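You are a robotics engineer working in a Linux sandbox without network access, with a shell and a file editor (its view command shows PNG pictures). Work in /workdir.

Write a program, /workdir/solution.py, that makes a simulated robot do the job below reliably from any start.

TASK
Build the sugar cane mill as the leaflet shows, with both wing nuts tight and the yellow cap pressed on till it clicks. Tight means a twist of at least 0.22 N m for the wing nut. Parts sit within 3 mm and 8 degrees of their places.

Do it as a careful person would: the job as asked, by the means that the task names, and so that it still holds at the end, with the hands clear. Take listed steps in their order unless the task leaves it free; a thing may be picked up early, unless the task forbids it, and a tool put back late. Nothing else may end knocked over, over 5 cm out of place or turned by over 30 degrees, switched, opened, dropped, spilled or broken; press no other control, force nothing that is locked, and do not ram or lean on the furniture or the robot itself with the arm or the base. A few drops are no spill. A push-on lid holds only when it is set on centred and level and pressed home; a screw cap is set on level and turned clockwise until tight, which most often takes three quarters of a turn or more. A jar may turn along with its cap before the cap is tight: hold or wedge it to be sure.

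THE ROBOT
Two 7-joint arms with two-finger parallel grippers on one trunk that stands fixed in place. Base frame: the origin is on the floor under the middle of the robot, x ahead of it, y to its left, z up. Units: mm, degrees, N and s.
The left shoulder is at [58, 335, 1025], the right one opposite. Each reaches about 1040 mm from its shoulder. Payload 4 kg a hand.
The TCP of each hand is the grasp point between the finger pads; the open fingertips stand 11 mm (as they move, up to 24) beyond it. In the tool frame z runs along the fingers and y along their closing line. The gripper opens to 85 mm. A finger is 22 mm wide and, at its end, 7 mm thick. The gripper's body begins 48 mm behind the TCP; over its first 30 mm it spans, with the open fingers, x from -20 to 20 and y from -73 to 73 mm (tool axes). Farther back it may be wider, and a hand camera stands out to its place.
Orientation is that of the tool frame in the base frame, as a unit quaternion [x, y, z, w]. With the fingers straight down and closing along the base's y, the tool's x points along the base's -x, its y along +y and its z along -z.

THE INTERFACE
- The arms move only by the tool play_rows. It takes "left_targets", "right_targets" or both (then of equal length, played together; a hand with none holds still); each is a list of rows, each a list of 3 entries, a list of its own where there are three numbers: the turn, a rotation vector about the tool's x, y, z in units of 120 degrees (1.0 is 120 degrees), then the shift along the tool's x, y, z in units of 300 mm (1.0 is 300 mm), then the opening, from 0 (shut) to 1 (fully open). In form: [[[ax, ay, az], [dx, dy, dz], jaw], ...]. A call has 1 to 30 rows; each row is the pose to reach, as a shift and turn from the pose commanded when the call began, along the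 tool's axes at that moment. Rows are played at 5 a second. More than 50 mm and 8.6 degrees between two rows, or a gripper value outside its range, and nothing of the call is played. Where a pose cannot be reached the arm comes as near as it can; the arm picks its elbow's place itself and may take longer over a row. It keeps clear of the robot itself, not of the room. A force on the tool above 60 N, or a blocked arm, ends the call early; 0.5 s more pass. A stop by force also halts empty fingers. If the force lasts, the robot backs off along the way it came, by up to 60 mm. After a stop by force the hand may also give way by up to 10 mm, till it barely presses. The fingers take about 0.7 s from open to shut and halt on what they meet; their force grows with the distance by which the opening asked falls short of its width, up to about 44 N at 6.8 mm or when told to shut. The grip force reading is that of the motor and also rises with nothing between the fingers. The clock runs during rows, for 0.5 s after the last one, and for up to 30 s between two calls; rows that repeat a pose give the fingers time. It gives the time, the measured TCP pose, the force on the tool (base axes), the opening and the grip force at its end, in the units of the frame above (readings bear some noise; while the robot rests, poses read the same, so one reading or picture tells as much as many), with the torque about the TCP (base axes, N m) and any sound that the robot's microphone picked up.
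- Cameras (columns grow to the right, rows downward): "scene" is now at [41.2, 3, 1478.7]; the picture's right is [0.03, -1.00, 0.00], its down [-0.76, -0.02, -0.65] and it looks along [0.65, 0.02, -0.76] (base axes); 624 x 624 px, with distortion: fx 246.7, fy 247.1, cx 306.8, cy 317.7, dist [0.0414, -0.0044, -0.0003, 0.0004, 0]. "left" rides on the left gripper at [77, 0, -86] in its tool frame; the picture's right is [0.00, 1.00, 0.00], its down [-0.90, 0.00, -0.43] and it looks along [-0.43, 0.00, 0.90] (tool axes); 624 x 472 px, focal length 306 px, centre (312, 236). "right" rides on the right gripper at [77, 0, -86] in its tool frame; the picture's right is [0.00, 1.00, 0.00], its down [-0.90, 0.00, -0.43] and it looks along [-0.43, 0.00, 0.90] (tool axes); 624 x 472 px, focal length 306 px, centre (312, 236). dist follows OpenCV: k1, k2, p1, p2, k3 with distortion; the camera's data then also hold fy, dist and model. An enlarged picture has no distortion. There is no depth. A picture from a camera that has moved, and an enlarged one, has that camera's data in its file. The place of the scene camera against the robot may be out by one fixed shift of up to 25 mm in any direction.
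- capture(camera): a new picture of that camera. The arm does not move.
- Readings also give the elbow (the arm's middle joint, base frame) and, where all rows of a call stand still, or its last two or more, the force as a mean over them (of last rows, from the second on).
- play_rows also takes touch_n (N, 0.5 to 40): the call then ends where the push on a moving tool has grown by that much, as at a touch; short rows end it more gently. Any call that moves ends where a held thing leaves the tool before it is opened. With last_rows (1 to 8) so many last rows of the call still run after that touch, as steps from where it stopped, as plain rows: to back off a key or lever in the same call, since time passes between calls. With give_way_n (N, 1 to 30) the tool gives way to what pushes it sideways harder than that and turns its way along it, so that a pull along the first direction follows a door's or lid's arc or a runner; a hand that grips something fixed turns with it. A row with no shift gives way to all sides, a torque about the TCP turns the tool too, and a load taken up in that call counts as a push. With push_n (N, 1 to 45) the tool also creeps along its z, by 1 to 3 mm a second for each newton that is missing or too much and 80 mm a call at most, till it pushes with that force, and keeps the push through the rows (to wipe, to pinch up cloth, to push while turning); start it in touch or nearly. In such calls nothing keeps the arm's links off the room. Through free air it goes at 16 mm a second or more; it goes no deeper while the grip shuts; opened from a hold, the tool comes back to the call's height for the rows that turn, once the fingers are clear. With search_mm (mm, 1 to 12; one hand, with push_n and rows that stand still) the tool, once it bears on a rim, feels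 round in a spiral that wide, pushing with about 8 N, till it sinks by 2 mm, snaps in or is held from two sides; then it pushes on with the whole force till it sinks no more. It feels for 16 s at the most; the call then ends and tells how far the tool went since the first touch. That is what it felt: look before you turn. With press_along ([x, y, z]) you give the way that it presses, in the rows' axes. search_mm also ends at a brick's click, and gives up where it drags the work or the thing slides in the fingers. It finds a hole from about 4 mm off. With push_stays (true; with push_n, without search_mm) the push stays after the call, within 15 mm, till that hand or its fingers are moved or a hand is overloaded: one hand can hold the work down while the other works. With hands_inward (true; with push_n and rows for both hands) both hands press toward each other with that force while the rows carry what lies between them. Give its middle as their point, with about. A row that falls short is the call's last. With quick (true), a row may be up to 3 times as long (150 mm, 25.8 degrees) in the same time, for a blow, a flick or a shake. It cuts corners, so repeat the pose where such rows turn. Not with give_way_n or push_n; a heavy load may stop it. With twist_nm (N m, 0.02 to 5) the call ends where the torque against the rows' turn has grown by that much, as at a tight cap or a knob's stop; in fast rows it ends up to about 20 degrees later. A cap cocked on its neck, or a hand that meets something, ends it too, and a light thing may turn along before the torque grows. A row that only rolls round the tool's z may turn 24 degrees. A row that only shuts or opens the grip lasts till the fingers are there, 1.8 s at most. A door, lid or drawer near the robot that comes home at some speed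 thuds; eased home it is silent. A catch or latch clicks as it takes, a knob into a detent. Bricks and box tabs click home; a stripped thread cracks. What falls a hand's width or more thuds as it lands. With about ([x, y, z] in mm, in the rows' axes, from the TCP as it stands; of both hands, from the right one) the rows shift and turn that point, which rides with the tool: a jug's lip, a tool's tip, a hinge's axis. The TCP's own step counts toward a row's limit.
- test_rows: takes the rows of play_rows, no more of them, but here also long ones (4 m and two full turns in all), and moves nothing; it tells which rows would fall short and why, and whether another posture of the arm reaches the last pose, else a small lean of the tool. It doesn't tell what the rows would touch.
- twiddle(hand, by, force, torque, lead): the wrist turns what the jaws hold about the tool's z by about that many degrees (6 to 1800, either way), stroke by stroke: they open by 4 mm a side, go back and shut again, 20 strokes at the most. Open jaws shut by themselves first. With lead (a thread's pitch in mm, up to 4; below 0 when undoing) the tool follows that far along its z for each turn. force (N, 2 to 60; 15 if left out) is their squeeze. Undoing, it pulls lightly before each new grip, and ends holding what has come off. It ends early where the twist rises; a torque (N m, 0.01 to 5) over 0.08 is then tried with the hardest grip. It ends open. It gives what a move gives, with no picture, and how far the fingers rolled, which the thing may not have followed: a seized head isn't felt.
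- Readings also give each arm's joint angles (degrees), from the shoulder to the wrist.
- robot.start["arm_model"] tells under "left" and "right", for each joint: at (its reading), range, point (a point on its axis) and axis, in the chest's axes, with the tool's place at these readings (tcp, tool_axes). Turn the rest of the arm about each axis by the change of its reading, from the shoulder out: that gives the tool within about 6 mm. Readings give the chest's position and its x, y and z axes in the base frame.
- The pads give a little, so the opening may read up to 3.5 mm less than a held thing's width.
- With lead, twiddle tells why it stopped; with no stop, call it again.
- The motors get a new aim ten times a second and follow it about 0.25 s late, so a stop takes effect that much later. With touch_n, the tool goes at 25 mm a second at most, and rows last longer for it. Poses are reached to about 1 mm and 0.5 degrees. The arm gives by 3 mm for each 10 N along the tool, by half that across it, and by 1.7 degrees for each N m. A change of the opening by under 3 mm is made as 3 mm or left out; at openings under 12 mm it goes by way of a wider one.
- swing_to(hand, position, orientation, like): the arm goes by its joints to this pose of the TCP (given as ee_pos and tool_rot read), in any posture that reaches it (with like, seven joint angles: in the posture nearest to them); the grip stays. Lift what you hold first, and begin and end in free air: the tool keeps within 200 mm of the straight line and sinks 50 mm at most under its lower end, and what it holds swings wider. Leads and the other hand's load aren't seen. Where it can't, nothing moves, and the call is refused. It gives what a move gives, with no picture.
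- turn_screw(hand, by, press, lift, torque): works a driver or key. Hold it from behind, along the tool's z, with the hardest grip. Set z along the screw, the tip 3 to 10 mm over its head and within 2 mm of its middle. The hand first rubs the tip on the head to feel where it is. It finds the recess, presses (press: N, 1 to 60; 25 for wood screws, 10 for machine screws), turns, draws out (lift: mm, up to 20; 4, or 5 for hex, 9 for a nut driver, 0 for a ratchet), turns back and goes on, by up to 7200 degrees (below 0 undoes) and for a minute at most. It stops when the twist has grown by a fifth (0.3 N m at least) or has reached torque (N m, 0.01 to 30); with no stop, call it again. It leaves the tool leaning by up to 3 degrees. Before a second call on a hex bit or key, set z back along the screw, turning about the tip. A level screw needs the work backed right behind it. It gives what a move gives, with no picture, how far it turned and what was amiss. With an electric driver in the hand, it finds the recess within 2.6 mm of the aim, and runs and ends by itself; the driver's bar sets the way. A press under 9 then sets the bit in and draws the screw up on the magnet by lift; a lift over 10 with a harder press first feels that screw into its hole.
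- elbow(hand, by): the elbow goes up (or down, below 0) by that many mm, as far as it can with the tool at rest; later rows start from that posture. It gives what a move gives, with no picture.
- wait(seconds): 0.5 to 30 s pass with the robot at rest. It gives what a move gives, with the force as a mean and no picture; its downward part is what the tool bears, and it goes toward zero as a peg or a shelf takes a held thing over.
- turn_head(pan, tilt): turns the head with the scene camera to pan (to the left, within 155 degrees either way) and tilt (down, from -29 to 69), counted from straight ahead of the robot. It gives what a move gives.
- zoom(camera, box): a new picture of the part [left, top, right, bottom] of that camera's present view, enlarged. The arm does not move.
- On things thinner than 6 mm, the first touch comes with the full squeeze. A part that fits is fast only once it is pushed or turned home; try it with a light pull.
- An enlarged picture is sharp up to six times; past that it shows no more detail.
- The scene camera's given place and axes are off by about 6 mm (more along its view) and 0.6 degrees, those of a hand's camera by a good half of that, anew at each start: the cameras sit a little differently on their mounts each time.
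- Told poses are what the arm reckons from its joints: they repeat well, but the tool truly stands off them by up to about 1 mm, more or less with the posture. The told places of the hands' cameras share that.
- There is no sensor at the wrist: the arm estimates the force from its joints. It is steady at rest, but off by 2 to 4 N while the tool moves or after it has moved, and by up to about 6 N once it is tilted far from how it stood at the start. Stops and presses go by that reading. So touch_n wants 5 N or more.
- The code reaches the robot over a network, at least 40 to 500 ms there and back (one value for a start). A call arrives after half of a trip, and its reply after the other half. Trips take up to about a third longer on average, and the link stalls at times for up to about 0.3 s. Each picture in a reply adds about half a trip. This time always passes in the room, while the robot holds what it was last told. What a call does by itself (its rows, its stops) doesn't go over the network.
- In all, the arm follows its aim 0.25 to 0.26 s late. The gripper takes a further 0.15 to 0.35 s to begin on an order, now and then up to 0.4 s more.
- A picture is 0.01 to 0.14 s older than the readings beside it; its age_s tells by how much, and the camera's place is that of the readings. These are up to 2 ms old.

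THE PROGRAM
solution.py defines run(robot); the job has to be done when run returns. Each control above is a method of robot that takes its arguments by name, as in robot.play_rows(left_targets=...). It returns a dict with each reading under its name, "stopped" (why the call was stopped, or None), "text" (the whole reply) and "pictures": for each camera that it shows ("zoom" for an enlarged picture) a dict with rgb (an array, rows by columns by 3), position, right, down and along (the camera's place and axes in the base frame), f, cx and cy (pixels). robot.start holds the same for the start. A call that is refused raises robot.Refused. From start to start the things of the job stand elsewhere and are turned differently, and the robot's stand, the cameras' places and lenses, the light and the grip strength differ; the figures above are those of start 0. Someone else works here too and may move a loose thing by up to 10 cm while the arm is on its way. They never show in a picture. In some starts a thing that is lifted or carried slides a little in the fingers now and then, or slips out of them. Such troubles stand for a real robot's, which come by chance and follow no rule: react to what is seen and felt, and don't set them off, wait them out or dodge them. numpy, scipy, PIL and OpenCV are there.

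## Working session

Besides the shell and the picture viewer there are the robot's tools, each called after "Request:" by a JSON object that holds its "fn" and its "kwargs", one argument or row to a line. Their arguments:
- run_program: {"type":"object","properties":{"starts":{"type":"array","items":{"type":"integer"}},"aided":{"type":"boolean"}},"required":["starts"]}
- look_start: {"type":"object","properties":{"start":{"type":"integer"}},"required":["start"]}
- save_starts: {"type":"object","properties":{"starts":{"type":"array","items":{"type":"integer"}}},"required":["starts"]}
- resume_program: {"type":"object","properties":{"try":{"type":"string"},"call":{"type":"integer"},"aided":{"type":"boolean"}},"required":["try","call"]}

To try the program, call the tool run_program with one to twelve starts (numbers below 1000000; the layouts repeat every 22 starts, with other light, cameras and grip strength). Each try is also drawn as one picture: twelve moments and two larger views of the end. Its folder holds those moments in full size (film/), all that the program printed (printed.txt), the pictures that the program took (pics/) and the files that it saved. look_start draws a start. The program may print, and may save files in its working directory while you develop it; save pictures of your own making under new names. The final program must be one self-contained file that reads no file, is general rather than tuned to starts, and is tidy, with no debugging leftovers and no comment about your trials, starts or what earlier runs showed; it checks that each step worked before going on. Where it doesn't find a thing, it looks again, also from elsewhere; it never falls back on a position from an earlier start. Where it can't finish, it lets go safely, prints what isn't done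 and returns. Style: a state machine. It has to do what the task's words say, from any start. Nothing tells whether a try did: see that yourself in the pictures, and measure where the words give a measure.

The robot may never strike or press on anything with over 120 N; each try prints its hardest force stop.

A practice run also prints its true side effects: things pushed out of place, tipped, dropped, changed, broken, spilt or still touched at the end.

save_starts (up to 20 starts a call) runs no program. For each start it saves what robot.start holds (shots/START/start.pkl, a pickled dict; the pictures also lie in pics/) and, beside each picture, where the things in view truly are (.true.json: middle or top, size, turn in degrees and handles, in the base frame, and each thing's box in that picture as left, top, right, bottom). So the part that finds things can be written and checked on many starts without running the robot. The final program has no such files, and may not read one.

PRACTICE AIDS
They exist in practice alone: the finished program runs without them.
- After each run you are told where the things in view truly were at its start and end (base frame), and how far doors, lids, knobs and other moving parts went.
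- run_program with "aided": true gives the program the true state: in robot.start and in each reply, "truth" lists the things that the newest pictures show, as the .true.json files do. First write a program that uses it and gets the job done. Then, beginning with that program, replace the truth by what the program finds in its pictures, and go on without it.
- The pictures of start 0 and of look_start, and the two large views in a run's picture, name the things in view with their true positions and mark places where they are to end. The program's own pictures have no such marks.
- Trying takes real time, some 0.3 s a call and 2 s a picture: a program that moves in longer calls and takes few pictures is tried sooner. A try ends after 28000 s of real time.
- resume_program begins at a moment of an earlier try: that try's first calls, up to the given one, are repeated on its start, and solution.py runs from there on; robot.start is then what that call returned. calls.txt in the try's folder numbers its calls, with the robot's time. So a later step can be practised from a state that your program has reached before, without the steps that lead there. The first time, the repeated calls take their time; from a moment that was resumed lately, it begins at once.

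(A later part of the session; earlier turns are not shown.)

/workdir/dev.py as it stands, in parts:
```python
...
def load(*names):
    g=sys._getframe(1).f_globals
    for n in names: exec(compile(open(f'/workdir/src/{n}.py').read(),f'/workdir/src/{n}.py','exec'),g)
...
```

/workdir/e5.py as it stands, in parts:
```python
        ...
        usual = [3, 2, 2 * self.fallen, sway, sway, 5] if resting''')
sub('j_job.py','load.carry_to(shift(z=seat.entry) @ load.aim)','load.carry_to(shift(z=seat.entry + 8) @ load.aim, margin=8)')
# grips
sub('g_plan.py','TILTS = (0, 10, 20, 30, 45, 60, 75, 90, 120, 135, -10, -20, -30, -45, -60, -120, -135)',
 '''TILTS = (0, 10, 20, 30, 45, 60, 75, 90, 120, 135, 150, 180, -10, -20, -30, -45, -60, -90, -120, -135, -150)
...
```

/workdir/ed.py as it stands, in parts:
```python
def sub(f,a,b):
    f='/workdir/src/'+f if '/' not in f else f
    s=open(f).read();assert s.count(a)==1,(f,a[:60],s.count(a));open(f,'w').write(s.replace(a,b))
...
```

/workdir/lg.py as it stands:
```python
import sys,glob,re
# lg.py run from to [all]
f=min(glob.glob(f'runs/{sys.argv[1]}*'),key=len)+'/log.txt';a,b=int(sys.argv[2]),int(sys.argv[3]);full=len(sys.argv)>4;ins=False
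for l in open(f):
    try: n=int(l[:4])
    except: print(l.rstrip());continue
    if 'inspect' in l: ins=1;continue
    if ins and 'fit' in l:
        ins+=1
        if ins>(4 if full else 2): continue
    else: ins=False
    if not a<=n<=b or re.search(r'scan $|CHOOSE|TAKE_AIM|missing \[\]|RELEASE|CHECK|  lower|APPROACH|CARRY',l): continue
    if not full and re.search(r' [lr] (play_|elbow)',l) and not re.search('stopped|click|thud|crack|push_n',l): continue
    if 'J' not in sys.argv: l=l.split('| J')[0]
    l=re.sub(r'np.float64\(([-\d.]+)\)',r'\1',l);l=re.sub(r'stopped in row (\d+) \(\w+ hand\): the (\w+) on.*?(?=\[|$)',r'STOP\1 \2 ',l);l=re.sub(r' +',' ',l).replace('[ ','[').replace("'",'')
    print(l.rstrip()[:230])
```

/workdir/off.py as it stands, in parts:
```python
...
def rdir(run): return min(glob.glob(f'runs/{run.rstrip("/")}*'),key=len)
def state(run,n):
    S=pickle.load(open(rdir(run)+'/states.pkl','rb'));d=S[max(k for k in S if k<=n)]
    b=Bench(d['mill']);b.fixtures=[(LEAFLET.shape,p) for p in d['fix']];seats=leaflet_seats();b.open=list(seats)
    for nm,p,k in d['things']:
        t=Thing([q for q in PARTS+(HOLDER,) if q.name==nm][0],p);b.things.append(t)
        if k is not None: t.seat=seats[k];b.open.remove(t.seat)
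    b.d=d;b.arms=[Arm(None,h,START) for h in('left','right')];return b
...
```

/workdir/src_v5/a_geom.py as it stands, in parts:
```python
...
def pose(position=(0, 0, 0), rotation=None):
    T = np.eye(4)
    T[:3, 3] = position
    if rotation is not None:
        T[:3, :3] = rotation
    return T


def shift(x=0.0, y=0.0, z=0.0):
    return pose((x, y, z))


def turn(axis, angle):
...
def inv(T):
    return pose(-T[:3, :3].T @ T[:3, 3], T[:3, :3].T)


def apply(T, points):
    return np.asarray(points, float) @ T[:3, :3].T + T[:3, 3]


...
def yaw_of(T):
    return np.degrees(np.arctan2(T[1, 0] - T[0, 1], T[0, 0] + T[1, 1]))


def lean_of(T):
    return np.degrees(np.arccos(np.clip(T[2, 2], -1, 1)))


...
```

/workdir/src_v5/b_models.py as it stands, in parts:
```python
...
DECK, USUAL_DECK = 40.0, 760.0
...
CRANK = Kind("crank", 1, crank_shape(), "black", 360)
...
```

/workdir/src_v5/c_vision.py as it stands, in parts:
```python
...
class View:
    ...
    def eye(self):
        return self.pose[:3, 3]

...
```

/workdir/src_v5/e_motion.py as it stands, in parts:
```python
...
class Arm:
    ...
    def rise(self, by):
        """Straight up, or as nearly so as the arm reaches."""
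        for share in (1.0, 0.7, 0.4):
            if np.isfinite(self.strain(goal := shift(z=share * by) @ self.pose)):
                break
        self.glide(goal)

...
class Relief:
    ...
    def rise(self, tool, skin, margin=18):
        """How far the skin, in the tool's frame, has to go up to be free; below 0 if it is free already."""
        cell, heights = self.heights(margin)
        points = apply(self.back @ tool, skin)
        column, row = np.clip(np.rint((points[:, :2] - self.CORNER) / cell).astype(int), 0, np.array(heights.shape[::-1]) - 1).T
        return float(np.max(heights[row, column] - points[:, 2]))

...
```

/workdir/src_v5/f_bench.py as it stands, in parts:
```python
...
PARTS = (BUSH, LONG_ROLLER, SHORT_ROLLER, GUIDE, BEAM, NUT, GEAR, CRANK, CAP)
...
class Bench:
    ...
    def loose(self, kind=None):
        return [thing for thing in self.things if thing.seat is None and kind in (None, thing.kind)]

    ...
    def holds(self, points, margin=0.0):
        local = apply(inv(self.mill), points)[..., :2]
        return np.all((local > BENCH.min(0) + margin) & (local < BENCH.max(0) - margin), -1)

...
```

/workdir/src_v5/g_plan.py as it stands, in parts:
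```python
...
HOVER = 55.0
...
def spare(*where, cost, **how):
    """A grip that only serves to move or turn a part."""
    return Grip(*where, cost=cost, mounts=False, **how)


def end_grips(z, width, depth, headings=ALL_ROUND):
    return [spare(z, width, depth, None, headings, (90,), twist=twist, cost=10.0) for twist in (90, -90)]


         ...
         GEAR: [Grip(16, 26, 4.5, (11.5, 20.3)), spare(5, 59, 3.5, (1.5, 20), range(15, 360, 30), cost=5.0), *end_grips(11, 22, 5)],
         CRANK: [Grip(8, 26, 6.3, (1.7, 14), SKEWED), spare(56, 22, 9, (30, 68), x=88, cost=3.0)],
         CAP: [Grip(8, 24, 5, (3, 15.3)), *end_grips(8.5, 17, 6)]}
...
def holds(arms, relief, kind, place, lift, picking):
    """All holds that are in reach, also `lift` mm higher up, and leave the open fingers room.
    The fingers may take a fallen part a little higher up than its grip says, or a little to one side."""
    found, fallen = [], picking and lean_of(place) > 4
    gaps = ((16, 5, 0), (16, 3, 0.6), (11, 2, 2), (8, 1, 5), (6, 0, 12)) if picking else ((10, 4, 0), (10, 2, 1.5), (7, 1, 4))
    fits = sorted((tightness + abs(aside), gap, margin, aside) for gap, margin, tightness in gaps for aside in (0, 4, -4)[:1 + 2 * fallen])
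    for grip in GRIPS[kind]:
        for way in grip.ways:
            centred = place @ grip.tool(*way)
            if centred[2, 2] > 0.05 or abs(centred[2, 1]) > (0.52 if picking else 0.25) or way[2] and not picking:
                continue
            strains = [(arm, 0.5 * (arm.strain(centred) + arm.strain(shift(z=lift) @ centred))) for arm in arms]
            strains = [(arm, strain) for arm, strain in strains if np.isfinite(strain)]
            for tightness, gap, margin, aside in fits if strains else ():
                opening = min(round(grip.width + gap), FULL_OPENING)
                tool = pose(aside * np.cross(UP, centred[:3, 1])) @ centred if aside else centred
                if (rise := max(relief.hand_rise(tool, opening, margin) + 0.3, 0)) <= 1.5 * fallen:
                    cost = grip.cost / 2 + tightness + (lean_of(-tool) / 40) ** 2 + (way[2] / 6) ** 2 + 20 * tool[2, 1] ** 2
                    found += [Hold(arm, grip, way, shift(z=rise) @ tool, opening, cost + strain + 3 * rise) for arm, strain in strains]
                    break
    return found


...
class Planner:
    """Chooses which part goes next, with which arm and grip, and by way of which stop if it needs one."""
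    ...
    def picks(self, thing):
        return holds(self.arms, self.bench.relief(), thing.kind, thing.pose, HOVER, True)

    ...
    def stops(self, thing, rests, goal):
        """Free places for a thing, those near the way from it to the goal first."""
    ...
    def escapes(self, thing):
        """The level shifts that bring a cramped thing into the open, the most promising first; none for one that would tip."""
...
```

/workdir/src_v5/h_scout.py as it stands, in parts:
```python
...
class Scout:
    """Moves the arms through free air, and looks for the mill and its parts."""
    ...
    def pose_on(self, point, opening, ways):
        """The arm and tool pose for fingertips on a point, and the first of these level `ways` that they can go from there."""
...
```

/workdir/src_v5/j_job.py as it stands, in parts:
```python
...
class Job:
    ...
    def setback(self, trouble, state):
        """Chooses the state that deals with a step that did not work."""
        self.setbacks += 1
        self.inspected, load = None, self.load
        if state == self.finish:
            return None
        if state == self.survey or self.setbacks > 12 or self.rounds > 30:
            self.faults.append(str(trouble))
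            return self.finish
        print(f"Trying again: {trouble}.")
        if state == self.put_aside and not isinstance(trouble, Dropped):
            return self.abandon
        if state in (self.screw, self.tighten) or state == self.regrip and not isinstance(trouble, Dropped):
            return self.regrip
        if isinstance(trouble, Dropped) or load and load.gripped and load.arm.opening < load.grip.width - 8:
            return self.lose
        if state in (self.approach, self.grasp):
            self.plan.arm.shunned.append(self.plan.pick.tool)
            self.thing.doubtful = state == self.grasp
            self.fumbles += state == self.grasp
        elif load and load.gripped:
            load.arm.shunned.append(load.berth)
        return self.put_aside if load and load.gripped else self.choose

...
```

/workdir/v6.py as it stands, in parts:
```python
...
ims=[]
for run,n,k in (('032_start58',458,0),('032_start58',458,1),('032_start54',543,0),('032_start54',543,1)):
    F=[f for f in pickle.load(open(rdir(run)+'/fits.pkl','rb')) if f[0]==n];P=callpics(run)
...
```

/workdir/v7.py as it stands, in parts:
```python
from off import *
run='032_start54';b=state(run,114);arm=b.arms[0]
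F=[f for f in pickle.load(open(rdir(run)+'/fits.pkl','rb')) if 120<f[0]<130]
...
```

Request:
{"fn": "run_program", "kwargs": {
  "starts": [6,19,13,3],
  "aided": true
}}

```text
start 6: the program ran to its end; ended at 2800 s after 964 calls; force stops 0; side effects: none; picture: runs/036_start6/film.png
truly, at the start (base frame, mm): brass bush middle [713.0, 136.0, 729.0], turned 139.0 degrees; short roller middle [710.0, -75.0, 782.0], turned 10.0 degrees; red gear wheel middle [605.0, -628.0, 731.0], turned 160.0 degrees; brass bush middle [560.0, -209.0, 729.0], turned 110.0 degrees; long drive roller middle [482.0, 207.0, 796.0], turned -87.0 degrees; red gear wheel middle [732.0, -765.0, 731.0], turned 67.0 degrees; brass bush middle [578.0, -472.0, 729.0], turned 51.0 degrees; short roller middle [553.0, -64.0, 782.0], turned -4.0 degrees; red gear wheel middle [507.0, -558.0, 731.0], turned -111.0 degrees; cane guide middle [583.0, 7.0, 759.0], turned -10.0 degrees; top beam middle [478.0, -344.0, 728.0], turned -93.0 degrees; mill crank middle [719.0, -332.0, 755.0], turned -52.0 degrees; wing nut middle [779.0, -54.0, 730.0], turned 41.0 degrees; wing nut middle [741.0, -194.0, 730.0], turned -42.0 degrees; wooden roller holder middle [601.0, 116.0, 731.0], turned -100.0 degrees
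truly, at the end (base frame, mm): short roller middle [640.0, -206.0, 816.0], turned 15.0 degrees; red gear wheel middle [640.0, -316.0, 867.0], turned -165.0 degrees; brass bush middle [640.0, -261.0, 760.0], turned 108.0 degrees; long drive roller middle [639.0, -261.0, 829.0], turned 179.0 degrees; red gear wheel middle [640.0, -207.0, 867.0], turned 105.0 degrees; brass bush middle [640.0, -206.0, 760.0], turned 45.0 degrees; short roller middle [640.0, -315.0, 815.0], turned -75.0 degrees; red gear wheel middle [639.0, -261.0, 867.0], turned -91.0 degrees; cane guide middle [598.0, -233.0, 795.0], turned 90.0 degrees; top beam middle [640.0, -261.0, 848.0], turned -90.0 degrees; mill crank middle [797.0, -529.0, 733.0], turned 69.0 degrees; wing nut middle [640.0, -144.0, 866.0], turned 160.0 degrees; wing nut middle [640.0, -376.0, 866.0], turned -46.0 degrees; yellow shaft cap middle [868.0, -605.0, 728.0], turned 71.0 degrees; pan support middle [590.0, 620.0, 742.0], turned -94.0 degrees
setback 63 insert the held thing left the tool (TEST) 
Trying again: the held thing left the tool (TEST).
setback 122 carry the held thing left the tool (TEST) 
Trying again: the held thing left the tool (TEST).
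setback 211 carry the held thing left the tool (TEST) 
Trying again: the held thing left the tool (TEST).
setback 256 grasp the fingers did not get hold of the short roller 
Trying again: the fingers did not get hold of the short roller.
setback 343 carry the held thing left the tool (TEST) 
Trying again: the held thing left the tool (TEST).
setback 413 carry the held thing left the tool (TEST) 
Trying again: the held thing left the tool (TEST).
setback 560 carry the held thing left the tool (TEST) 
Trying again: the held thing left the tool (TEST).
setback 580 set_down stopped in row 14 (right hand): the held thing left the tool; the commanded pose is now the measured one 
Trying again: stopped in row 14 (right hand): the held thing left the tool; the commanded pose is now the measured one.
setback 600 grasp the fingers did not get hold of the wing nut 
Trying again: the fingers did not get hold of the wing nut.
setback 793 carry the held thing left the tool (TEST) 
Trying again: the held thing left the tool (TEST).
setback 962 choose the crank could not be got at 
Not done: step 8, the crank is not mounted.
Not done: step 9, the cap is not mounted.
Not done: the crank could not be got at.
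end: calls 964 time 2799.9 real 5269 cpu 2897

start 19: the program ran to its end; ended at 2358 s after 758 calls; force stops 0; side effects: none; picture: runs/036_start19/film.png
truly, at the start (base frame, mm): brass bush middle [677.0, 524.0, 729.0], turned 7.0 degrees; short roller middle [756.0, 288.0, 782.0], turned 46.0 degrees; red gear wheel middle [744.0, 11.0, 731.0], turned -80.0 degrees; brass bush middle [687.0, -141.0, 729.0], turned -170.0 degrees; long drive roller middle [476.0, 482.0, 796.0], turned -149.0 degrees; red gear wheel middle [671.0, -331.0, 731.0], turned 44.0 degrees; brass bush middle [790.0, -169.0, 729.0], turned -110.0 degrees; short roller middle [652.0, 281.0, 782.0], turned 5.0 degrees; red gear wheel middle [554.0, -315.0, 731.0], turned -85.0 degrees; cane guide middle [565.0, 345.0, 759.0], turned -5.0 degrees; top beam middle [513.0, 42.0, 728.0], turned -108.0 degrees; mill crank middle [537.0, -241.0, 755.0], turned 5.0 degrees; wing nut middle [778.0, 126.0, 730.0], turned 12.0 degrees; wing nut middle [504.0, 288.0, 730.0], turned -60.0 degrees; yellow shaft cap middle [771.0, -269.0, 728.0], turned -64.0 degrees; wooden roller holder middle [575.0, 455.0, 731.0], turned -95.0 degrees
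truly, at the end (base frame, mm): short roller middle [640.0, 35.0, 815.0], turned 13.0 degrees; red gear wheel middle [640.0, 143.0, 867.0], turned -76.0 degrees; long drive roller middle [640.0, 90.0, 829.0], turned -180.0 degrees; red gear wheel middle [639.0, 35.0, 867.0], turned -76.0 degrees; short roller middle [640.0, 144.0, 816.0], turned 15.0 degrees; red gear wheel middle [640.0, 89.0, 867.0], turned -90.0 degrees; cane guide middle [598.0, 116.0, 795.0], turned -90.0 degrees; top beam middle [640.0, 90.0, 848.0], turned -90.0 degrees; mill crank middle [684.0, 89.0, 911.0], turned 0.0 degrees; wing nut middle [640.0, -26.0, 866.0], turned 32.0 degrees; wing nut middle [640.0, 206.0, 866.0], turned -57.0 degrees; yellow shaft cap middle [640.0, 89.0, 904.0], turned -49.0 degrees; wooden roller holder middle [575.0, 455.0, 731.0], turned -95.0 degrees
setback 29 carry the held thing left the tool (TEST) 
Trying again: the held thing left the tool (TEST).
setback 130 insert the held thing left the tool (TEST) 
Trying again: the held thing left the tool (TEST).
setback 205 carry the held thing left the tool (TEST) 
Trying again: the held thing left the tool (TEST).
setback 287 carry the held thing left the tool (TEST) 
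Trying again: the held thing left the tool (TEST).
setback 449 carry the held thing left the tool (TEST) 
Trying again: the held thing left the tool (TEST).
setback 469 grasp stopped in row 1 (left hand): the held thing left the tool; the commanded pose is now the measured one 
Trying again: stopped in row 1 (left hand): the held thing left the tool; the commanded pose is now the measured one.
setback 469 lose 'NoneType' object has no attribute 'gripped' BUG Traceback (most recent call last):
  File "solution.py", line 2250, in run
    state = state()
  File "solution.py", line 2656, in g
    try: r=f(s,*a,**k)
           ~^^^^^^^^^^
  File "solution.py", line 2424, in lose
    if load.gripped:
       ^^^^^^^^^^^^
AttributeError: 'NoneType' object has no attribute 'gripped'

Trying again: 'NoneType' object has no attribute 'gripped'.
setback 498 grasp the fingers did not get hold of the wing nut 
Trying again: the fingers did not get hold of the wing nut.
setback 599 carry the held thing left the tool (TEST) 
Trying again: the held thing left the tool (TEST).
setback 649 carry the held thing left the tool (TEST) 
Trying again: the held thing left the tool (TEST).
end: calls 758 time 2357.7 real 3738 cpu 1650

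start 13: the program ran to its end; ended at 1941 s after 747 calls; force stops 0; side effects: trapiche gear2 on the floor; picture: runs/036_start13/film.png
truly, at the start (base frame, mm): brass bush middle [663.0, 367.0, 729.0], turned -93.0 degrees; short roller middle [669.0, 306.0, 782.0], turned -91.0 degrees; red gear wheel middle [698.0, -249.0, 731.0], turned -110.0 degrees; brass bush middle [816.0, 172.0, 729.0], turned 0.0 degrees; long drive roller middle [478.0, 518.0, 796.0], turned -105.0 degrees; red gear wheel middle [784.0, 17.0, 731.0], turned -148.0 degrees; brass bush middle [737.0, -178.0, 729.0], turned 86.0 degrees; short roller middle [733.0, 571.0, 782.0], turned -92.0 degrees; red gear wheel middle [705.0, -358.0, 731.0], turned -131.0 degrees; cane guide middle [579.0, 247.0, 759.0], turned 5.0 degrees; top beam middle [491.0, -15.0, 728.0], turned -94.0 degrees; mill crank middle [522.0, -217.0, 755.0], turned -140.0 degrees; wing nut middle [760.0, 122.0, 730.0], turned -100.0 degrees; wing nut middle [853.0, 276.0, 730.0], turned 120.0 degrees; yellow shaft cap middle [546.0, -308.0, 728.0], turned -32.0 degrees; wooden roller holder middle [569.0, 357.0, 731.0], turned -85.0 degrees
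truly, at the end (base frame, mm): 
setback 211 insert the held thing left the tool (TEST) 
Trying again: the held thing left the tool (TEST).
setback 229 grasp stopped in row 1 (left hand): the held thing left the tool; the commanded pose is now the measured one 
Trying again: stopped in row 1 (left hand): the held thing left the tool; the commanded pose is now the measured one.
setback 229 lose 'NoneType' object has no attribute 'gripped' BUG Traceback (most recent call last):
  File "solution.py", line 2250, in run
    state = state()
  File "solution.py", line 2656, in g
    try: r=f(s,*a,**k)
           ~^^^^^^^^^^
  File "solution.py", line 2424, in lose
    if load.gripped:
       ^^^^^^^^^^^^
AttributeError: 'NoneType' object has no attribute 'gripped'

Trying again: 'NoneType' object has no attribute 'gripped'.
setback 429 grasp the fingers did not get hold of the gear 
Trying again: the fingers did not get hold of the gear.
setback 458 carry the held thing left the tool (TEST) 
Trying again: the held thing left the tool (TEST).
setback 627 choose no gear was found 
Trying again: no gear was found.
setback 745 choose no gear was found 
Not done: step 7, the gear is not mounted.
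Not done: step 8, the crank is not mounted.
Not done: step 9, the cap is not mounted.
Not done: no gear was found.
end: calls 747 time 1940.7 real 2347 cpu 688

start 3: the program ran to its end; ended at 1699 s after 656 calls; force stops 0; side effects: none; picture: runs/036_start3/film.png
truly, at the start (base frame, mm): brass bush middle [765.0, 327.0, 729.0], turned -133.0 degrees; short roller middle [690.0, 267.0, 782.0], turned 160.0 degrees; red gear wheel middle [512.0, 1.0, 731.0], turned 38.0 degrees; brass bush middle [483.0, -248.0, 729.0], turned -123.0 degrees; long drive roller middle [659.0, 451.0, 796.0], turned 27.0 degrees; red gear wheel middle [710.0, -351.0, 731.0], turned -12.0 degrees; brass bush middle [511.0, -134.0, 729.0], turned 68.0 degrees; short roller middle [689.0, 358.0, 782.0], turned -61.0 degrees; red gear wheel middle [583.0, -392.0, 731.0], turned -17.0 degrees; cane guide middle [546.0, 203.0, 759.0], turned 3.0 degrees; top beam middle [777.0, 10.0, 728.0], turned -107.0 degrees; mill crank middle [584.0, -260.0, 755.0], turned 167.0 degrees; wing nut middle [501.0, 85.0, 730.0], turned -116.0 degrees; wing nut middle [517.0, 483.0, 730.0], turned -50.0 degrees; yellow shaft cap middle [845.0, -316.0, 728.0], turned 22.0 degrees
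truly, at the end (base frame, mm): short roller middle [640.0, 44.0, 815.0], turned -164.0 degrees; red gear wheel middle [639.0, 44.0, 867.0], turned 104.0 degrees; long drive roller middle [640.0, -10.0, 829.0], turned 1.0 degrees; red gear wheel middle [639.0, -10.0, 867.0], turned 1.0 degrees; short roller middle [640.0, -65.0, 815.0], turned -74.0 degrees; red gear wheel middle [639.0, -64.0, 867.0], turned 14.0 degrees; cane guide middle [598.0, 17.0, 795.0], turned 90.0 degrees; top beam middle [639.0, -10.0, 848.0], turned -90.0 degrees; mill crank middle [684.0, -10.0, 911.0], turned 1.0 degrees; wing nut middle [640.0, -126.0, 866.0], turned 97.0 degrees; wing nut middle [640.0, 106.0, 866.0], turned -66.0 degrees; yellow shaft cap middle [640.0, -10.0, 904.0], turned -138.0 degrees; pan support middle [590.0, 870.0, 742.0], turned -94.0 degrees
setback 54 insert the held thing left the tool (TEST) 
Trying again: the held thing left the tool (TEST).
setback 197 carry the held thing left the tool (TEST) 
Trying again: the held thing left the tool (TEST).
setback 328 insert the held thing left the tool (TEST) 
Trying again: the held thing left the tool (TEST).
setback 509 carry the held thing left the tool (TEST) 
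Trying again: the held thing left the tool (TEST).
setback 612 carry the held thing left the tool (TEST) 
Trying again: the held thing left the tool (TEST).
end: calls 656 time 1698.9 real 2795 cpu 1089
```

```bash
cd /workdir && python lg.py 036_start6 793 965 | grep -v " fit \|forg\|admit$\|EXAMINE\|GRASP\|SET_DOWN\|->" | sed 's/admit \[.*\] (array/admit /' | cut -c1-150 | head -60
```

```text
 793 2249.6 setback the held thing left the tool (TEST)
 793 2249.6 LOSE
 794 2251.1 RECOVER
 807 2269.2 admit ([775.7, -326.1, 734.2]), 86)
 807 2269.2 truth mill crank [1.3 1.1 -0.6] [111.0, 26.0, 70.0]
 807 2269.2 DRAG
 810 2305.9 r play_ 6 {touch_n: 8.0} [750.1 -318.3 764.6] w0.0 F [1.1 2.3 -1.3] Tz0.04 stopped in row 6 (right hand): TOUCH
 814 2317.7 RECOVER
 827 2335.8 admit ([777.3, -460.4, 734.2]), 86)
 827 2335.8 truth mill crank [0.7 0.4 -1.7] [111.0, 26.0, 70.0]
 827 2335.8 DRAG
 830 2371.9 r play_ 6 {touch_n: 8.0} [750. -455.4 764.4] w0.0 F [-1.2 4.3 -1.6] Tz0.23 stopped in row 6 (right hand): TOUCH
 833 2378.5 RECOVER
 846 2396.1 admit ([792.6, -511.3, 734.2]), 86)
 846 2396.1 truth mill crank [0.4 0.3 -1.1] [111.0, 26.0, 70.0]
 846 2396.1 DRAG
 849 2432.2 r play_ 7 {touch_n: 8.0} [764.8 -512.2 763.9] w0.0 F [-2.3 1.2 0.5] Tz0.03 stopped in row 7 (right hand): TOUCH
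 852 2436.8 RECOVER
 865 2454.9 admit ([808. , -516.9, 734.2]), 86)
 865 2454.9 truth mill crank [1. -0.1 -1.4] [111.0, 26.0, 70.0]
 865 2454.9 DRAG
 868 2491.8 r play_ 6 {touch_n: 8.0} [773.7 -515.4 765. ] w0.0 F [1.1 4.3 0.3] Tz-0.54 stopped in row 6 (right hand): TOUCH
 871 2496.4 RECOVER
 884 2516.0 admit ([791. , -522.7, 734.2]), 86)
 884 2516.0 truth mill crank [1. -0.3 -0.3] [111.0, 26.0, 70.0]
 884 2516.0 DRAG
 887 2552.2 r play_ 6 {touch_n: 8.0} [763.7 -526.7 764. ] w0.0 F [-2.3 3.7 1.6] Tz-0.01 stopped in row 6 (right hand): TOUCH
 890 2556.8 RECOVER
 904 2580.2 admit ([810.7, -522.5, 734.2]), 86)
 904 2580.2 truth mill crank [0.3 0.5 -0.7] [111.0, 26.0, 70.0]
 904 2580.2 DRAG
 908 2619.3 r play_ 7 {touch_n: 8.0} [778.2 -520. 765.2] w0.0 F [-0.7 4.2 1.2] Tz-0.04 stopped in row 7 (right hand): TOUCH
 911 2624.0 RECOVER
 924 2643.8 admit ([792.9, -527.6, 734.2]), 86)
 924 2643.8 truth mill crank [1.1 -0.4 -0.7] [111.0, 26.0, 70.0]
 924 2643.8 DRAG
 927 2679.9 r play_ 6 {touch_n: 8.0} [764.9 -530.9 764.6] w0.0 F [0. 2.1 -0.3] Tz-0.05 stopped in row 6 (right hand): TOUCH
 930 2684.5 RECOVER
 943 2702.7 admit ([813.5, -523.9, 734.2]), 86)
 943 2702.7 truth mill crank [0.5 -0.1 -1. ] [111.0, 26.0, 70.0]
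 943 2702.7 DRAG
 946 2739.4 r play_ 6 {touch_n: 8.0} [780.6 -522. 765.3] w0.0 F [1.2 4.1 0.6] Tz-0.24 stopped in row 6 (right hand): TOUCH
 949 2744.2 RECOVER
 962 2764.2 admit ([796.4, -528.9, 734.2]), 86)
 962 2764.2 truth mill crank [0.6 -0.1 -1.1] [111.0, 26.0, 70.0]
 962 2764.2 setback the crank could not be got at
 962 2764.2 FINISH
```

```bash
cd /workdir && python lg.py 036_start13 211 232 | grep -v " fit \|forg\|admit$\|EXAMINE\|->\|^ *File\|^    " | sed 's/admit \[.*\] (array/admit /' | cut -c1-150 | head -12; echo; python lg.py 036_start13 422 462 | grep -v " fit \|forg\|admit$\|EXAMINE\|->\|^ *File\|^    \|^Tr\|^Att" | sed 's/admit \[.*\] (array/admit /' | cut -c1-150 | head -20; echo;  python lg.py 036_start19 462 502 | grep -v " fit \|forg\|admit$\|EXAMINE\|->\|^ *File\|^    \|^Tr\|^Att" | sed 's/admit \[.*\] (array/admit /' | cut -c1-150 | head -20
```

```text
 211 497.1 l play_ 2 [624.5 171. 906.3] w30.0 F [-0.6 -1.7 1.8] Tz0.02 thud
 211 497.1 setback the held thing left the tool (TEST)
 211 497.1 LOSE
 212 498.6 RECOVER
 225 518.7 admit ([485.5, 277.1, 729.8]), 90)
 225 518.7 truth wing nut [-0.5 0.9 -0.3] [40.0, 18.0, 20.0]
 225 518.7 plan wing nut [485.5 277.1 729.8] lean90 left w 39 tilt 45 roll 0 open 55 cost9.8 STOP [-160. 200. -40.] cpu1.5
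 225 518.7 GRASP wing nut
 229 561.2 l play_ 1 [481.5 267.6 745. ] w4.0 F [-0.5 1.1 0.4] Tz-0.07 stopped in row 1 (left hand): the held thing left the tool
 229 561.2 setback stopped in row 1 (left hand): the held thing left the tool; the commanded pose is now the measured one
 229 561.2 LOSE
 229 561.2 setback NoneType object has no attribute gripped

 424 1184.9 plan gear [704.7 -359.4 731.8] lean0 right w 26 tilt 10 roll 0 open 42 cost-2.0 seat [0. 0. 96.] cpu0.3
 424 1184.9 GRASP gear
 429 1200.2 setback the fingers did not get hold of the gear
 439 1214.0 admit [(gear, 0.18, 2700)] None
 439 1214.0 truth red gear wheel [-80.9 52.8 -4. ] [61.0, 61.0, 22.0]
 439 1214.0 RECOVER
 452 1240.8 admit ([618.6, -312. , 731.8]), 0)
 452 1240.8 truth red gear wheel [0.4 1. -0.5] [61.0, 61.0, 22.0]
 452 1240.8 plan gear [618.6 -312. 731.8] lean0 right w 26 tilt 10 roll 0 open 42 cost0.2 seat [0. 0. 96.] cpu0.3
 452 1240.8 GRASP gear
 458 1285.7 r play_ 15 [607.4 -8.4 960.5] w38.4 F [-0.7 -0.2 0.1] Tz0.01 thud, thud, thud
 458 1285.7 setback the held thing left the tool (TEST)
 458 1285.7 LOSE
 459 1287.3 RECOVER
 462 1291.0 missing [gear] cpu1.3

 465 1422.4 admit ([520.5, 58.1, 729.1]), 90)
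 465 1422.4 truth wing nut [0.5 -0.1 0.7] [40.0, 18.0, 20.0]
 465 1422.4 plan wing nut [520.5 58.1 729.1] lean90 left w 39 tilt 90 roll 0 open 55 cost4.1 STOP [-160. -40. -31.] cpu10.3
 465 1422.4 GRASP wing nut
 469 1463.2 l play_ 1 [521.8 55.4 744. ] w0.0 F [-0.6 0.3 -0.1] Tz0.00 stopped in row 1 (left hand): the held thing left the tool
 469 1463.2 setback stopped in row 1 (left hand): the held thing left the tool; the commanded pose is now the measured one
 469 1463.2 LOSE
 469 1463.2 setback NoneType object has no attribute gripped
 479 1488.5 admit [(wing nut, 0.12, 1780), (cap, 0.19, 1079)] None
 479 1488.5 truth wing nut [-11.5 21.7 -1.5] [40.0, 18.0, 20.0]
 479 1488.5 RECOVER
 492 1517.8 admit ([508.3, 93. , 729.1]), 90)
 492 1517.8 truth wing nut [0.7 -0. 0.3] [40.0, 18.0, 20.0]
 492 1517.8 plan wing nut [508.3 93. 729.1] lean90 left w 39 tilt 45 roll 0 open 55 cost10.3 STOP [-160. 50. -40.] cpu5.1
 492 1517.8 GRASP wing nut
 498 1565.1 setback the fingers did not get hold of the wing nut
```

```bash
cd /workdir && cat > /tmp/e.py <<'EOF'
from ed import *
sub('j_job.py','''        if isinstance(trouble, Dropped) or load and load.gripped and load.arm.opening < load.grip.width - 8:
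''','''        if load and (isinstance(trouble, Dropped) or load.gripped and load.arm.opening < load.grip.width - 8):
''')
EOF
python /tmp/e.py; cat > w2.py <<'EOF'
from off import *
import time,collections
b=state('036_start6',866);P=Planner(b.arms,b)
t=b.loose(CRANK)[0];print(t.middle,lean_of(t.pose),t.pose[:3,:3].round(2).tolist(),[round(lean_of(r)) for r in CRANK.rests])
H=sorted(P.picks(t),key=lambda h:h.cost);print(len(H),collections.Counter((h.arm.side[0],h.grip.width,h.tilt,h.heading) for h in H))
relief=b.relief(t);goal=b.mill[:3,3]
n=0
for stop in P.stops(t,[np.eye(4)],goal):
    puts=holds(b.arms,relief,CRANK,stop,HOVER,False);n+=1
    if n%8==1: print(stop[:3,3].round(),round(yaw_of(stop)),sorted({(h.arm.side[0],h.tilt,h.heading) for h in puts if h.grip.width==22 and abs(h.tilt)>=45 and h.heading%180==90}))
EOF
python w2.py | cut -c1-420
```

```text
[ 807.96 -516.9   734.19] 86.44248801798189 [[0.36, -0.04, 0.93], [0.93, 0.08, -0.36], [-0.06, 1.0, 0.06]] [0, 86, 86]
1 Counter({('r', 22, 120, 270): 1})
[ 759. -404.  722.] 90 []
[ 676. -511.  722.] 0 [('r', -60, 90), ('r', -45, 90), ('r', 45, 270), ('r', 60, 270)]
[ 636. -511.  722.] 0 [('r', 45, 270)]
[ 669. -541.  722.] 135 [('r', -60, 90), ('r', -45, 90), ('r', 45, 270), ('r', 60, 270), ('r', 75, 270)]
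[ 761. -561.  722.] 180 [('r', 45, 90)]
```

```bash
cd /workdir && cat > /tmp/e.py <<'EOF'
from ed import *
sub('g_plan.py','found, fallen = [], picking and lean_of(place) > 4','found, fallen = [], lean_of(place) > 4')
sub('g_plan.py','''    fits = sorted((tightness + abs(aside), gap, margin, aside) for gap, margin, tightness in gaps for aside in (0, 4, -4)[:1 + 2 * fallen])
''','''    asides = (0, 4, -4) if picking and fallen else (0,)
    fits = sorted((tightness + abs(aside), gap, margin, aside) for gap, margin, tightness in gaps for aside in asides)
''')
EOF
python /tmp/e.py; cat > w3.py <<'EOF'
# w3.py seed n kind...: chains of plans for parts that have fallen at random
from off import *
import time,sys
seed,N=int(sys.argv[1]),int(sys.argv[2]);rng=np.random.default_rng(seed)
RUNS=['032_start46','032_start48','032_start49','032_start51','032_start52','032_start54','032_start58','032_start60','034_start50','034_start62','034_start21']
for name in sys.argv[3:]:
    kind=[k for k in PARTS if k.name.replace(' ','_')==name][0];out=[]
    for i in range(N):
        run=RUNS[rng.integers(len(RUNS))];S=pickle.load(open(rdir(run)+'/states.pkl','rb'))
        for n in sorted(S):
            b=state(run,n)
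            if b.open and b.loose(kind) and any(s.kind is kind and s.step==b.open[0].step for s in b.open): break
        t=b.loose(kind)[0];P=Planner(b.arms,b);seats=[s for s in b.open if s.step==b.open[0].step];relief=b.relief(t)
        rests=[r for r in kind.rests if lean_of(r)>4]
        while True:
            r=rests[rng.integers(len(rests))];xy=[rng.uniform(-185,220),rng.uniform(-380,380)]
            p=b.mill@shift(*xy,-DECK)@turn('z',rng.uniform(0,360))@pose(-apply(r,kind.middle)*[1,1,0])@r
            if relief.rise(p,kind.skin,1)<1: break
        t.pose=p;chain=[];t0=time.time()
        for k in range(5):
            plan=P.plan([t],seats)
            if not plan:
                sc=Scout.__new__(Scout);sc.arms=b.arms;sc.bench=b
                try: way=sc.pose_on(t.top,0,P.escapes(t))[2];t.pose=pose(way)@t.pose;chain.append('drag');continue
                except Trouble: chain.append('STUCK');break
            if plan.seat: chain.append('OK');break
            t.pose=plan.goal;chain.append('%d'%lean_of(t.pose))
        print(name,run[9:],n,np.round(xy),round(lean_of(p)),round(yaw_of(inv(b.mill)@p@inv(r))),' '.join(chain),'%.0fs'%(time.time()-t0),flush=True)
EOF
export OMP_NUM_THREADS=1 OPENBLAS_NUM_THREADS=1; (timeout 560 python w3.py 1 14 crank > /tmp/w3a.txt 2>&1 &) ; timeout 560 python w3.py 2 14 crank > /tmp/w3b.txt 2>&1; sleep 5; cat /tmp/w3a.txt /tmp/w3b.txt
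```

```text
crank 54 522 [  38. -359.] 86 -89 86 0 OK 15s
crank 62 497 [-131.  -74.] 86 73 86 0 OK 14s
crank 52 449 [ 119. -167.] 86 175 drag drag drag drag drag 13s
crank 49 439 [-138.   94.] 86 -80 drag 86 0 OK 24s
crank 54 522 [   1. -333.] 86 -129 0 OK 4s
crank 50 498 [147. 139.] 86 -77 0 OK 10s
crank 62 497 [ 140. -235.] 86 29 86 0 OK 16s
crank 49 439 [164. 286.] 86 170 0 OK 5s
crank 58 438 [-182.  111.] 86 -101 0 OK 7s
crank 52 449 [ -71. -216.] 86 -130 0 OK 8s
crank 62 497 [ 88. 319.] 86 -62 0 OK 6s
crank 54 522 [-113.  -79.] 86 2 drag 86 0 OK 16s
crank 60 415 [ -14. -299.] 86 -132 0 OK 7s
crank 49 439 [109. 117.] 86 155 0 OK 7s
crank 62 497 [ 71. 355.] 86 -114 0 OK 3s
crank 52 449 [ 129. -138.] 86 -27 86 0 OK 18s
crank 62 497 [  96. -299.] 86 38 86 0 OK 16s
crank 54 522 [173. 137.] 86 -54 86 0 OK 18s
crank 49 439 [164. -47.] 86 -39 drag drag drag 86 0 25s
crank 52 449 [  27. -216.] 86 36 86 0 OK 17s
crank 51 445 [-115. -242.] 86 -143 86 0 OK 12s
crank 48 442 [195. 190.] 86 -153 0 OK 3s
crank 62 497 [  40. -348.] 86 107 0 OK 7s
crank 60 415 [ 133. -370.] 86 107 0 OK 5s
crank 21 531 [ 150. -296.] 86 21 86 0 OK 16s
crank 46 454 [-125. -220.] 86 159 0 OK 7s
crank 46 454 [ 205. -335.] 86 75 86 86 0 OK 23s
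crank 21 531 [ 127. -331.] 86 67 drag drag drag drag drag 9s
```

```bash
cd /workdir && cat > /tmp/e.py <<'EOF'
from ed import *
sub('g_plan.py','spare(56, 22, 9, (30, 68), x=88, cost=3.0)],','spare(56, 22, 9, (30, 68), x=88, cost=3.0), *end_grips(8, 16, 6)],')
EOF
python /tmp/e.py; export OMP_NUM_THREADS=1 OPENBLAS_NUM_THREADS=1; (timeout 570 python w3.py 1 14 crank > /tmp/w3a.txt 2>&1 &) ; timeout 570 python w3.py 2 14 crank > /tmp/w3b.txt 2>&1; sleep 5; cat /tmp/w3a.txt /tmp/w3b.txt | grep -v " 86 -*[0-9]* 0 OK"
```

```text
crank 54 522 [  38. -359.] 86 -89 86 0 OK 14s
crank 62 497 [-131.  -74.] 86 73 86 0 OK 14s
crank 52 449 [ 119. -167.] 86 175 86 0 OK 17s
crank 49 439 [-138.   94.] 86 -80 86 0 OK 19s
crank 62 497 [ 140. -235.] 86 29 86 0 OK 13s
crank 54 522 [-113.  -79.] 86 2 86 0 OK 15s
crank 52 449 [ 129. -138.] 86 -27 86 0 OK 17s
crank 62 497 [  96. -299.] 86 38 86 0 OK 15s
crank 54 522 [173. 137.] 86 -54 86 0 OK 17s
crank 49 439 [164. -47.] 86 -39 86 0 OK 15s
crank 52 449 [  27. -216.] 86 36 86 0 OK 17s
crank 51 445 [-115. -242.] 86 -143 86 0 OK 12s
crank 21 531 [ 150. -296.] 86 21 86 0 OK 16s
crank 21 531 [ 127. -331.] 86 67 86 0 OK 19s
```

```bash
cd /workdir && export OMP_NUM_THREADS=1 OPENBLAS_NUM_THREADS=1; nohup python w3.py 3 14 bush wing_nut cap top_beam > /tmp/w3c.txt 2>&1 & cd /workdir; OMP_NUM_THREADS=1 OPENBLAS_NUM_THREADS=1 python w3.py 4 14 gear cane_guide short_roller long_roller > /tmp/w3d.txt 2>&1; wait
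```

```text
(no output)
```

```bash
cd /workdir; pgrep -fa w3.py; wc -l /tmp/w3c.txt /tmp/w3d.txt; cat /tmp/w3c.txt /tmp/w3d.txt | grep "drag\|STUCK\|Error\|line\|[0-9] [0-9]*s$"; cat /tmp/w3c.txt /tmp/w3d.txt | awk '{print $1}' | uniq -c
```

```text
  56 /tmp/w3c.txt
  56 /tmp/w3d.txt
 112 total
wing_nut 60 188 [-94.  28.] 90 -23 drag 90 0 OK 12s
cap 52 469 [125.  -4.] 180 -78 drag 90 OK 25s
cap 58 487 [93. 46.] 90 -121 drag 90 OK 9s
cap 50 646 [92. 36.] 180 -158 drag drag 90 OK 51s
top_beam 46 184 [104. 181.] 180 162 drag drag drag drag drag 2s
top_beam 52 179 [-125. -371.] 90 -53 drag drag drag drag drag 2s
top_beam 49 185 [171. -27.] 180 -69 drag drag drag drag drag 2s
top_beam 50 216 [-181.  145.] 180 -43 STUCK 0s
top_beam 21 254 [-165.  -77.] 180 119 drag drag drag drag drag 2s
top_beam 49 185 [ 197. -345.] 90 -22 drag drag drag drag drag 2s
top_beam 54 250 [ 69. 233.] 90 55 drag drag drag drag drag 2s
top_beam 60 165 [ 123. -327.] 180 -14 drag drag drag drag drag 2s
top_beam 50 216 [ 153. -268.] 90 75 drag drag drag drag drag 2s
top_beam 50 216 [132. -98.] 90 177 drag drag drag drag drag 2s
top_beam 48 174 [ 163. -123.] 90 151 drag drag drag drag drag 2s
top_beam 48 174 [ 133. -350.] 90 68 drag drag drag drag drag 2s
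top_beam 54 250 [  54. -352.] 90 99 drag drag drag drag drag 2s
top_beam 60 165 [170. 278.] 90 -86 drag drag drag drag drag 2s
gear 48 383 [99. 20.] 90 -106 drag OK 7s
gear 58 376 [ 76. -99.] 90 180 drag OK 4s
     14 bush
     14 wing_nut
     14 cap
     14 top_beam
     14 gear
     14 cane_guide
     14 short_roller
     14 long_roller
```

```bash
cd /workdir && grep -n "def beam_shape" -A16 src/b_models.py | cut -c1-170; grep -n "def guide_shape" -A14 src/b_models.py | cut -c1-170; grep -n "def resting_poses" -A26 src/b_models.py | cut -c1-170; grep -n "def outline_matches" -A62 src/d_colour.py | cut -c1-170; grep -h "admit \[(top beam" runs/0*/log.txt | sed 's/admit \[.*\] (array/admit /' | cut -c1-100 | grep -v None | awk '{print $NF}' | sort | uniq -c
```

```text
139:def beam_shape():
140-    shape = Shape(3.0, "green")
141-    shape.prism(rounded(136, 21, 11), 0, 16, 1.2, 1.2)
142-    shape.pitch = 1.0
143-    for x in SHAFTS + POSTS:
144-        for z in (0, 16):
145-            shape.ring(7.6 if x in SHAFTS else 4.7, z, shift(x))
146-    return shape
147-
148-
149-def nut_shape():
150-    shape = Shape(0.6, "brass")
151-    shape.lathe([(8.35, 0), (9, 0.65), (9, 11.35), (8.35, 12)])
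152-    shape.ring(4.35, 12)
153-    shape.ring(4.35, 0)
154-    wing = np.array([[6, 2.9], [15, 5], [20, 12], [19.5, 18], [16, 20], [6, 12.2]])
155-    for angle in (0, 180):
129:def guide_shape():
130-    shape = Shape(1.5, "pale")
131-    outline = np.array([[-31, 0], [31, 0], [32, 1.4], [32, 62.1], [26, 70], [-26, 70], [-32, 62.1], [-32, 1.4]])
132-    shape.prism(outline, -4, 4, 0.7, 0.7, place=turn("x", 90))
133-    for side in (-1, 1):
134-        shape.ring(17.4, side * 4, shift(z=42) @ turn("x", 90))
135-        shape.ring(15.9, side * 2.5, shift(z=42) @ turn("x", 90), sunk=1.5)
136-    return shape
137-
138-
139-def beam_shape():
140-    shape = Shape(3.0, "green")
141-    shape.prism(rounded(136, 21, 11), 0, 16, 1.2, 1.2)
142-    shape.pitch = 1.0
143-    for x in SHAFTS + POSTS:
215:def resting_poses(shape, period):
216-    """The ways in which a shape can lie on the level z = 0, the upright one first."""
217-    hull = Solid(shape.hull_points())
218-    centre = np.average([solid.centre for solid in shape.solids], 0, [solid.volume for solid in shape.solids])
219-    found = {0: np.eye(4)}
220-    for *normal, offset in hull.planes:
221-        normal = np.array(normal)
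222-        foot = centre - (normal @ centre + offset) * normal
223-        rim = hull.planes[hull.planes[:, :3] @ normal < 0.9999]
224-        slack = -(rim[:, :3] @ foot + rim[:, 3]) / np.linalg.norm(np.cross(rim[:, :3], normal), axis=1).clip(1e-6)
225-        lean = np.degrees(np.arccos(np.clip(-normal[2], -1, 1)))
226-        side = bearing(normal) if period and 3 < lean < 177 else 0.0
227-        if slack.min() > (0.06 if period else 0.04) * np.linalg.norm(centre - foot) and lean > 3:
228-            key = round(lean / 12), round(side % (period or 360) / 20) % round((period or 360) / 20)
229-            found.setdefault(key, shift(z=-offset) @ turn("y", lean) @ turn("z", -side))
230-    return list(found.values())
231-
232-
233-class Kind:
234-    """A kind of thing.  It repeats every `period` degrees about its z (0: round), its outline every `outline`."""
235-
236-    def __init__(self, name, count, shape, colour, period, outline=None, may_fall=True):
237-        self.name, self.count, self.shape, self.colour, self.period = name, count, shape, colour, period
238-        self.outline = period if outline is None else outline
239-        self.rests = resting_poses(shape, self.outline) if may_fall else [np.eye(4)]
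240-        self.hull = Solid(shape.hull_points())
241-        low, high = self.hull.points.min(0), self.hull.points.max(0)
125:def outline_matches(views, maps, kind, point):
126-    """The poses in which the kind's coloured outline, round this point, fits two views best; it may lie in any way at all."""
127-    def matched(place):
128-        slid = [slide(view, colours, kind, place, 0.25 * kind.radius) for view, colours in zip(views, maps)]
129-        centre, _ = crossing(views, [view.project(apply(there, kind.centre)) for view, (_, there) in zip(views, slid)])
130-        return sum(score for score, _ in slid), pose(centre - apply(place, kind.centre)) @ place
131-
132-    def improved(best, step=12.0):
133-        while kind.radius * step > 250:
134-            frame = pose(apply(best[1], kind.centre))
135-            turned = (moved(best[1], frame, sign * step * axis) for axis in np.eye(6)[3:] for sign in (1, -1))
136-            best, step = max(best, *map(matched, turned), key=lambda entry: entry[0]), 0.6 * step
137-        return best
138-
139-    turns = [turn("z", 137.5 * k) @ turn("y", np.degrees(np.arccos(1 - k / 40))) @ turn("z", spin)
140-             for k in range(81) for spin in range(0, kind.outline or 1, 30)]
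141-    found = sorted((matched(pose(point - apply(turned, kind.centre)) @ turned) for turned in turns), key=lambda entry: -entry[0])
142-    return [(improved(entry) if kind.outline > 90 else entry)[1] for entry in found[:32]]
143-
144-
145-def fit_freely(views, kind, guesses, others, reach=4.0):
146-    """The best fit near any of these poses.  One that lies nearly as the kind rests on a level is taken to do so."""
147-    def near(place, spread):
148-        return locate(views, kind.shape, place, spread, place @ pose(kind.middle), others)
149-
150-    points = kind.hull.points - kind.middle
151-    swings = np.array([min(240 * reach / np.linalg.norm(np.delete(points, axis, 1), axis=1).max(), 16) for axis in range(3)])
152-    swings[2] *= bool(kind.period)
153-    fits = sorted((near(place, np.r_[reach, reach, reach, swings]) for place in guesses), key=lambda fit: -fit.evidence)
154-    swings = np.r_[swings[:2] / 2, 45 if kind.period and not kind.outline else swings[2] / 2]
155-    best = max((near(fit.pose, np.r_[2.5, 2.5, 2.5, swings]) for fit in fits[:4]), key=lambda fit: fit.evidence)
156-    frame = pose(apply(best.pose, kind.middle))
157-    spins = range(0, 360, kind.outline) if kind.outline else [-bearing(best.pose[2, :3]) + half for half in (0, 180)]
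158-    up = max((best.pose[:3, :3] @ (rest @ turn("z", spin))[2, :3] for rest in kind.rests for spin in spins), key=lambda up: up[2])
159-    if up[2] > 0.985:
160-        level = moved(best.pose, frame, np.r_[0, 0, 0, np.degrees(np.cross(up, UP))])
161-        level = locate(views, kind.shape, level, [2, 2, 2, 0, 0, 4], frame, others)
162-        return level if level.score > best.score - 0.03 else best
163-    return best
```

```bash
cd /workdir && sed -n '259,264p' src/b_models.py; grep -n "BEAM" src/*.py | grep -v "BEAM_" | cut -c1-140; grep "top beam" runs/036_start*/log.txt | grep "admit\|plan" | sed 's/admit \[.*\] (array/admit /' | cut -c1-150 | head
```

```text
NUT.rests.append(shift(z=9) @ turn("x", 90))
GEAR = Kind("gear", 3, gear_shape(), "red", 90, 30)
CRANK = Kind("crank", 1, crank_shape(), "black", 360)
CAP = Kind("cap", 1, cap_shape(), "brass", 0)
HOLDER = Kind("holder", 1, holder_shape(), "wood", 360, 180, may_fall=False)
LEAFLET = Kind("leaflet", 1, leaflet_shape(), None, 360, may_fall=False)
src/b_models.py:257:BEAM = Kind("top beam", 1, beam_shape(), "green", 180)
src/f_bench.py:6:PARTS = (BUSH, LONG_ROLLER, SHORT_ROLLER, GUIDE, BEAM, NUT, GEAR, CRANK, CAP)
src/f_bench.py:92:            shape.include(part, back @ place, seat.span * (seat.kind is not BEAM or part is BASE.shape))
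src/i_load.py:133:        swing = 45 if seat.keyed else 10 if seat.kind is CAP else 0.6 if seat.kind is BEAM else 0 if seat.step else 3
src/j_job.py:6:LIMITS = {BUSH: (2.8, 1.5), LONG_ROLLER: (2.8, 2.0), SHORT_ROLLER: (2.8, 2.0), BEAM: (2.8, 3.0), CRANK: (4.8, 6.0)}  # height
src/j_job.py:228:        if seat.kind is BEAM:
src/j_job.py:332:        if load.kind is BEAM:
src/j_job.py:356:            if seat.kind in (BUSH, BEAM, CAP) and self.presses < 4:
runs/036_start13/log.txt: 163  391.7   plan top beam [491.3 -16.  728.8] lean0 left w 42 tilt 0 roll 0 open 58 cost0.8 seat [ 0.  0. 80.] cpu0.3
runs/036_start13/log.txt: 166  399.0   plan top beam [490.5 -16.3 728.8] lean0 left w 42 tilt 0 roll 0 open 58 cost-1.2 seat [ 0.  0. 80.] cpu0.2
runs/036_start19/log.txt: 277  860.5   plan top beam [513.3  41.5 728.1] lean0 right w 42 tilt 10 roll 0 open 58 cost4.2 seat [ 0.  0. 80.] cpu0.3
runs/036_start19/log.txt: 282  874.1   plan top beam [512.5  41.1 728.1] lean0 right w 42 tilt 10 roll 0 open 58 cost1.7 seat [ 0.  0. 80.] cpu0.2
runs/036_start19/log.txt: 303  919.6    admit ([501.6,  83.4, 730.3]), 175)
runs/036_start19/log.txt: 322  981.7    admit ([495.2,  83.1, 730.4]), 5)
runs/036_start19/log.txt: 322  981.7   plan top beam [495.2  83.1 730.4] lean5 left w 42 tilt 0 roll 0 open 58 cost0.9 seat [ 0.  0. 80.] cpu0.3
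runs/036_start3/log.txt: 186  436.6   plan top beam [777.8   8.7 728.8] lean0 right w 42 tilt 30 roll 0 open 58 cost3.7 seat [-0.  0. 80.] cpu0.3
runs/036_start3/log.txt: 192  451.4   plan top beam [777.3   9.7 728.8] lean0 right w 42 tilt 30 roll 0 open 58 cost1.3 seat [-0.  0. 80.] cpu0.2
runs/036_start3/log.txt: 211  485.9    admit ([765.6, -30.2, 728.8]), 0)
```

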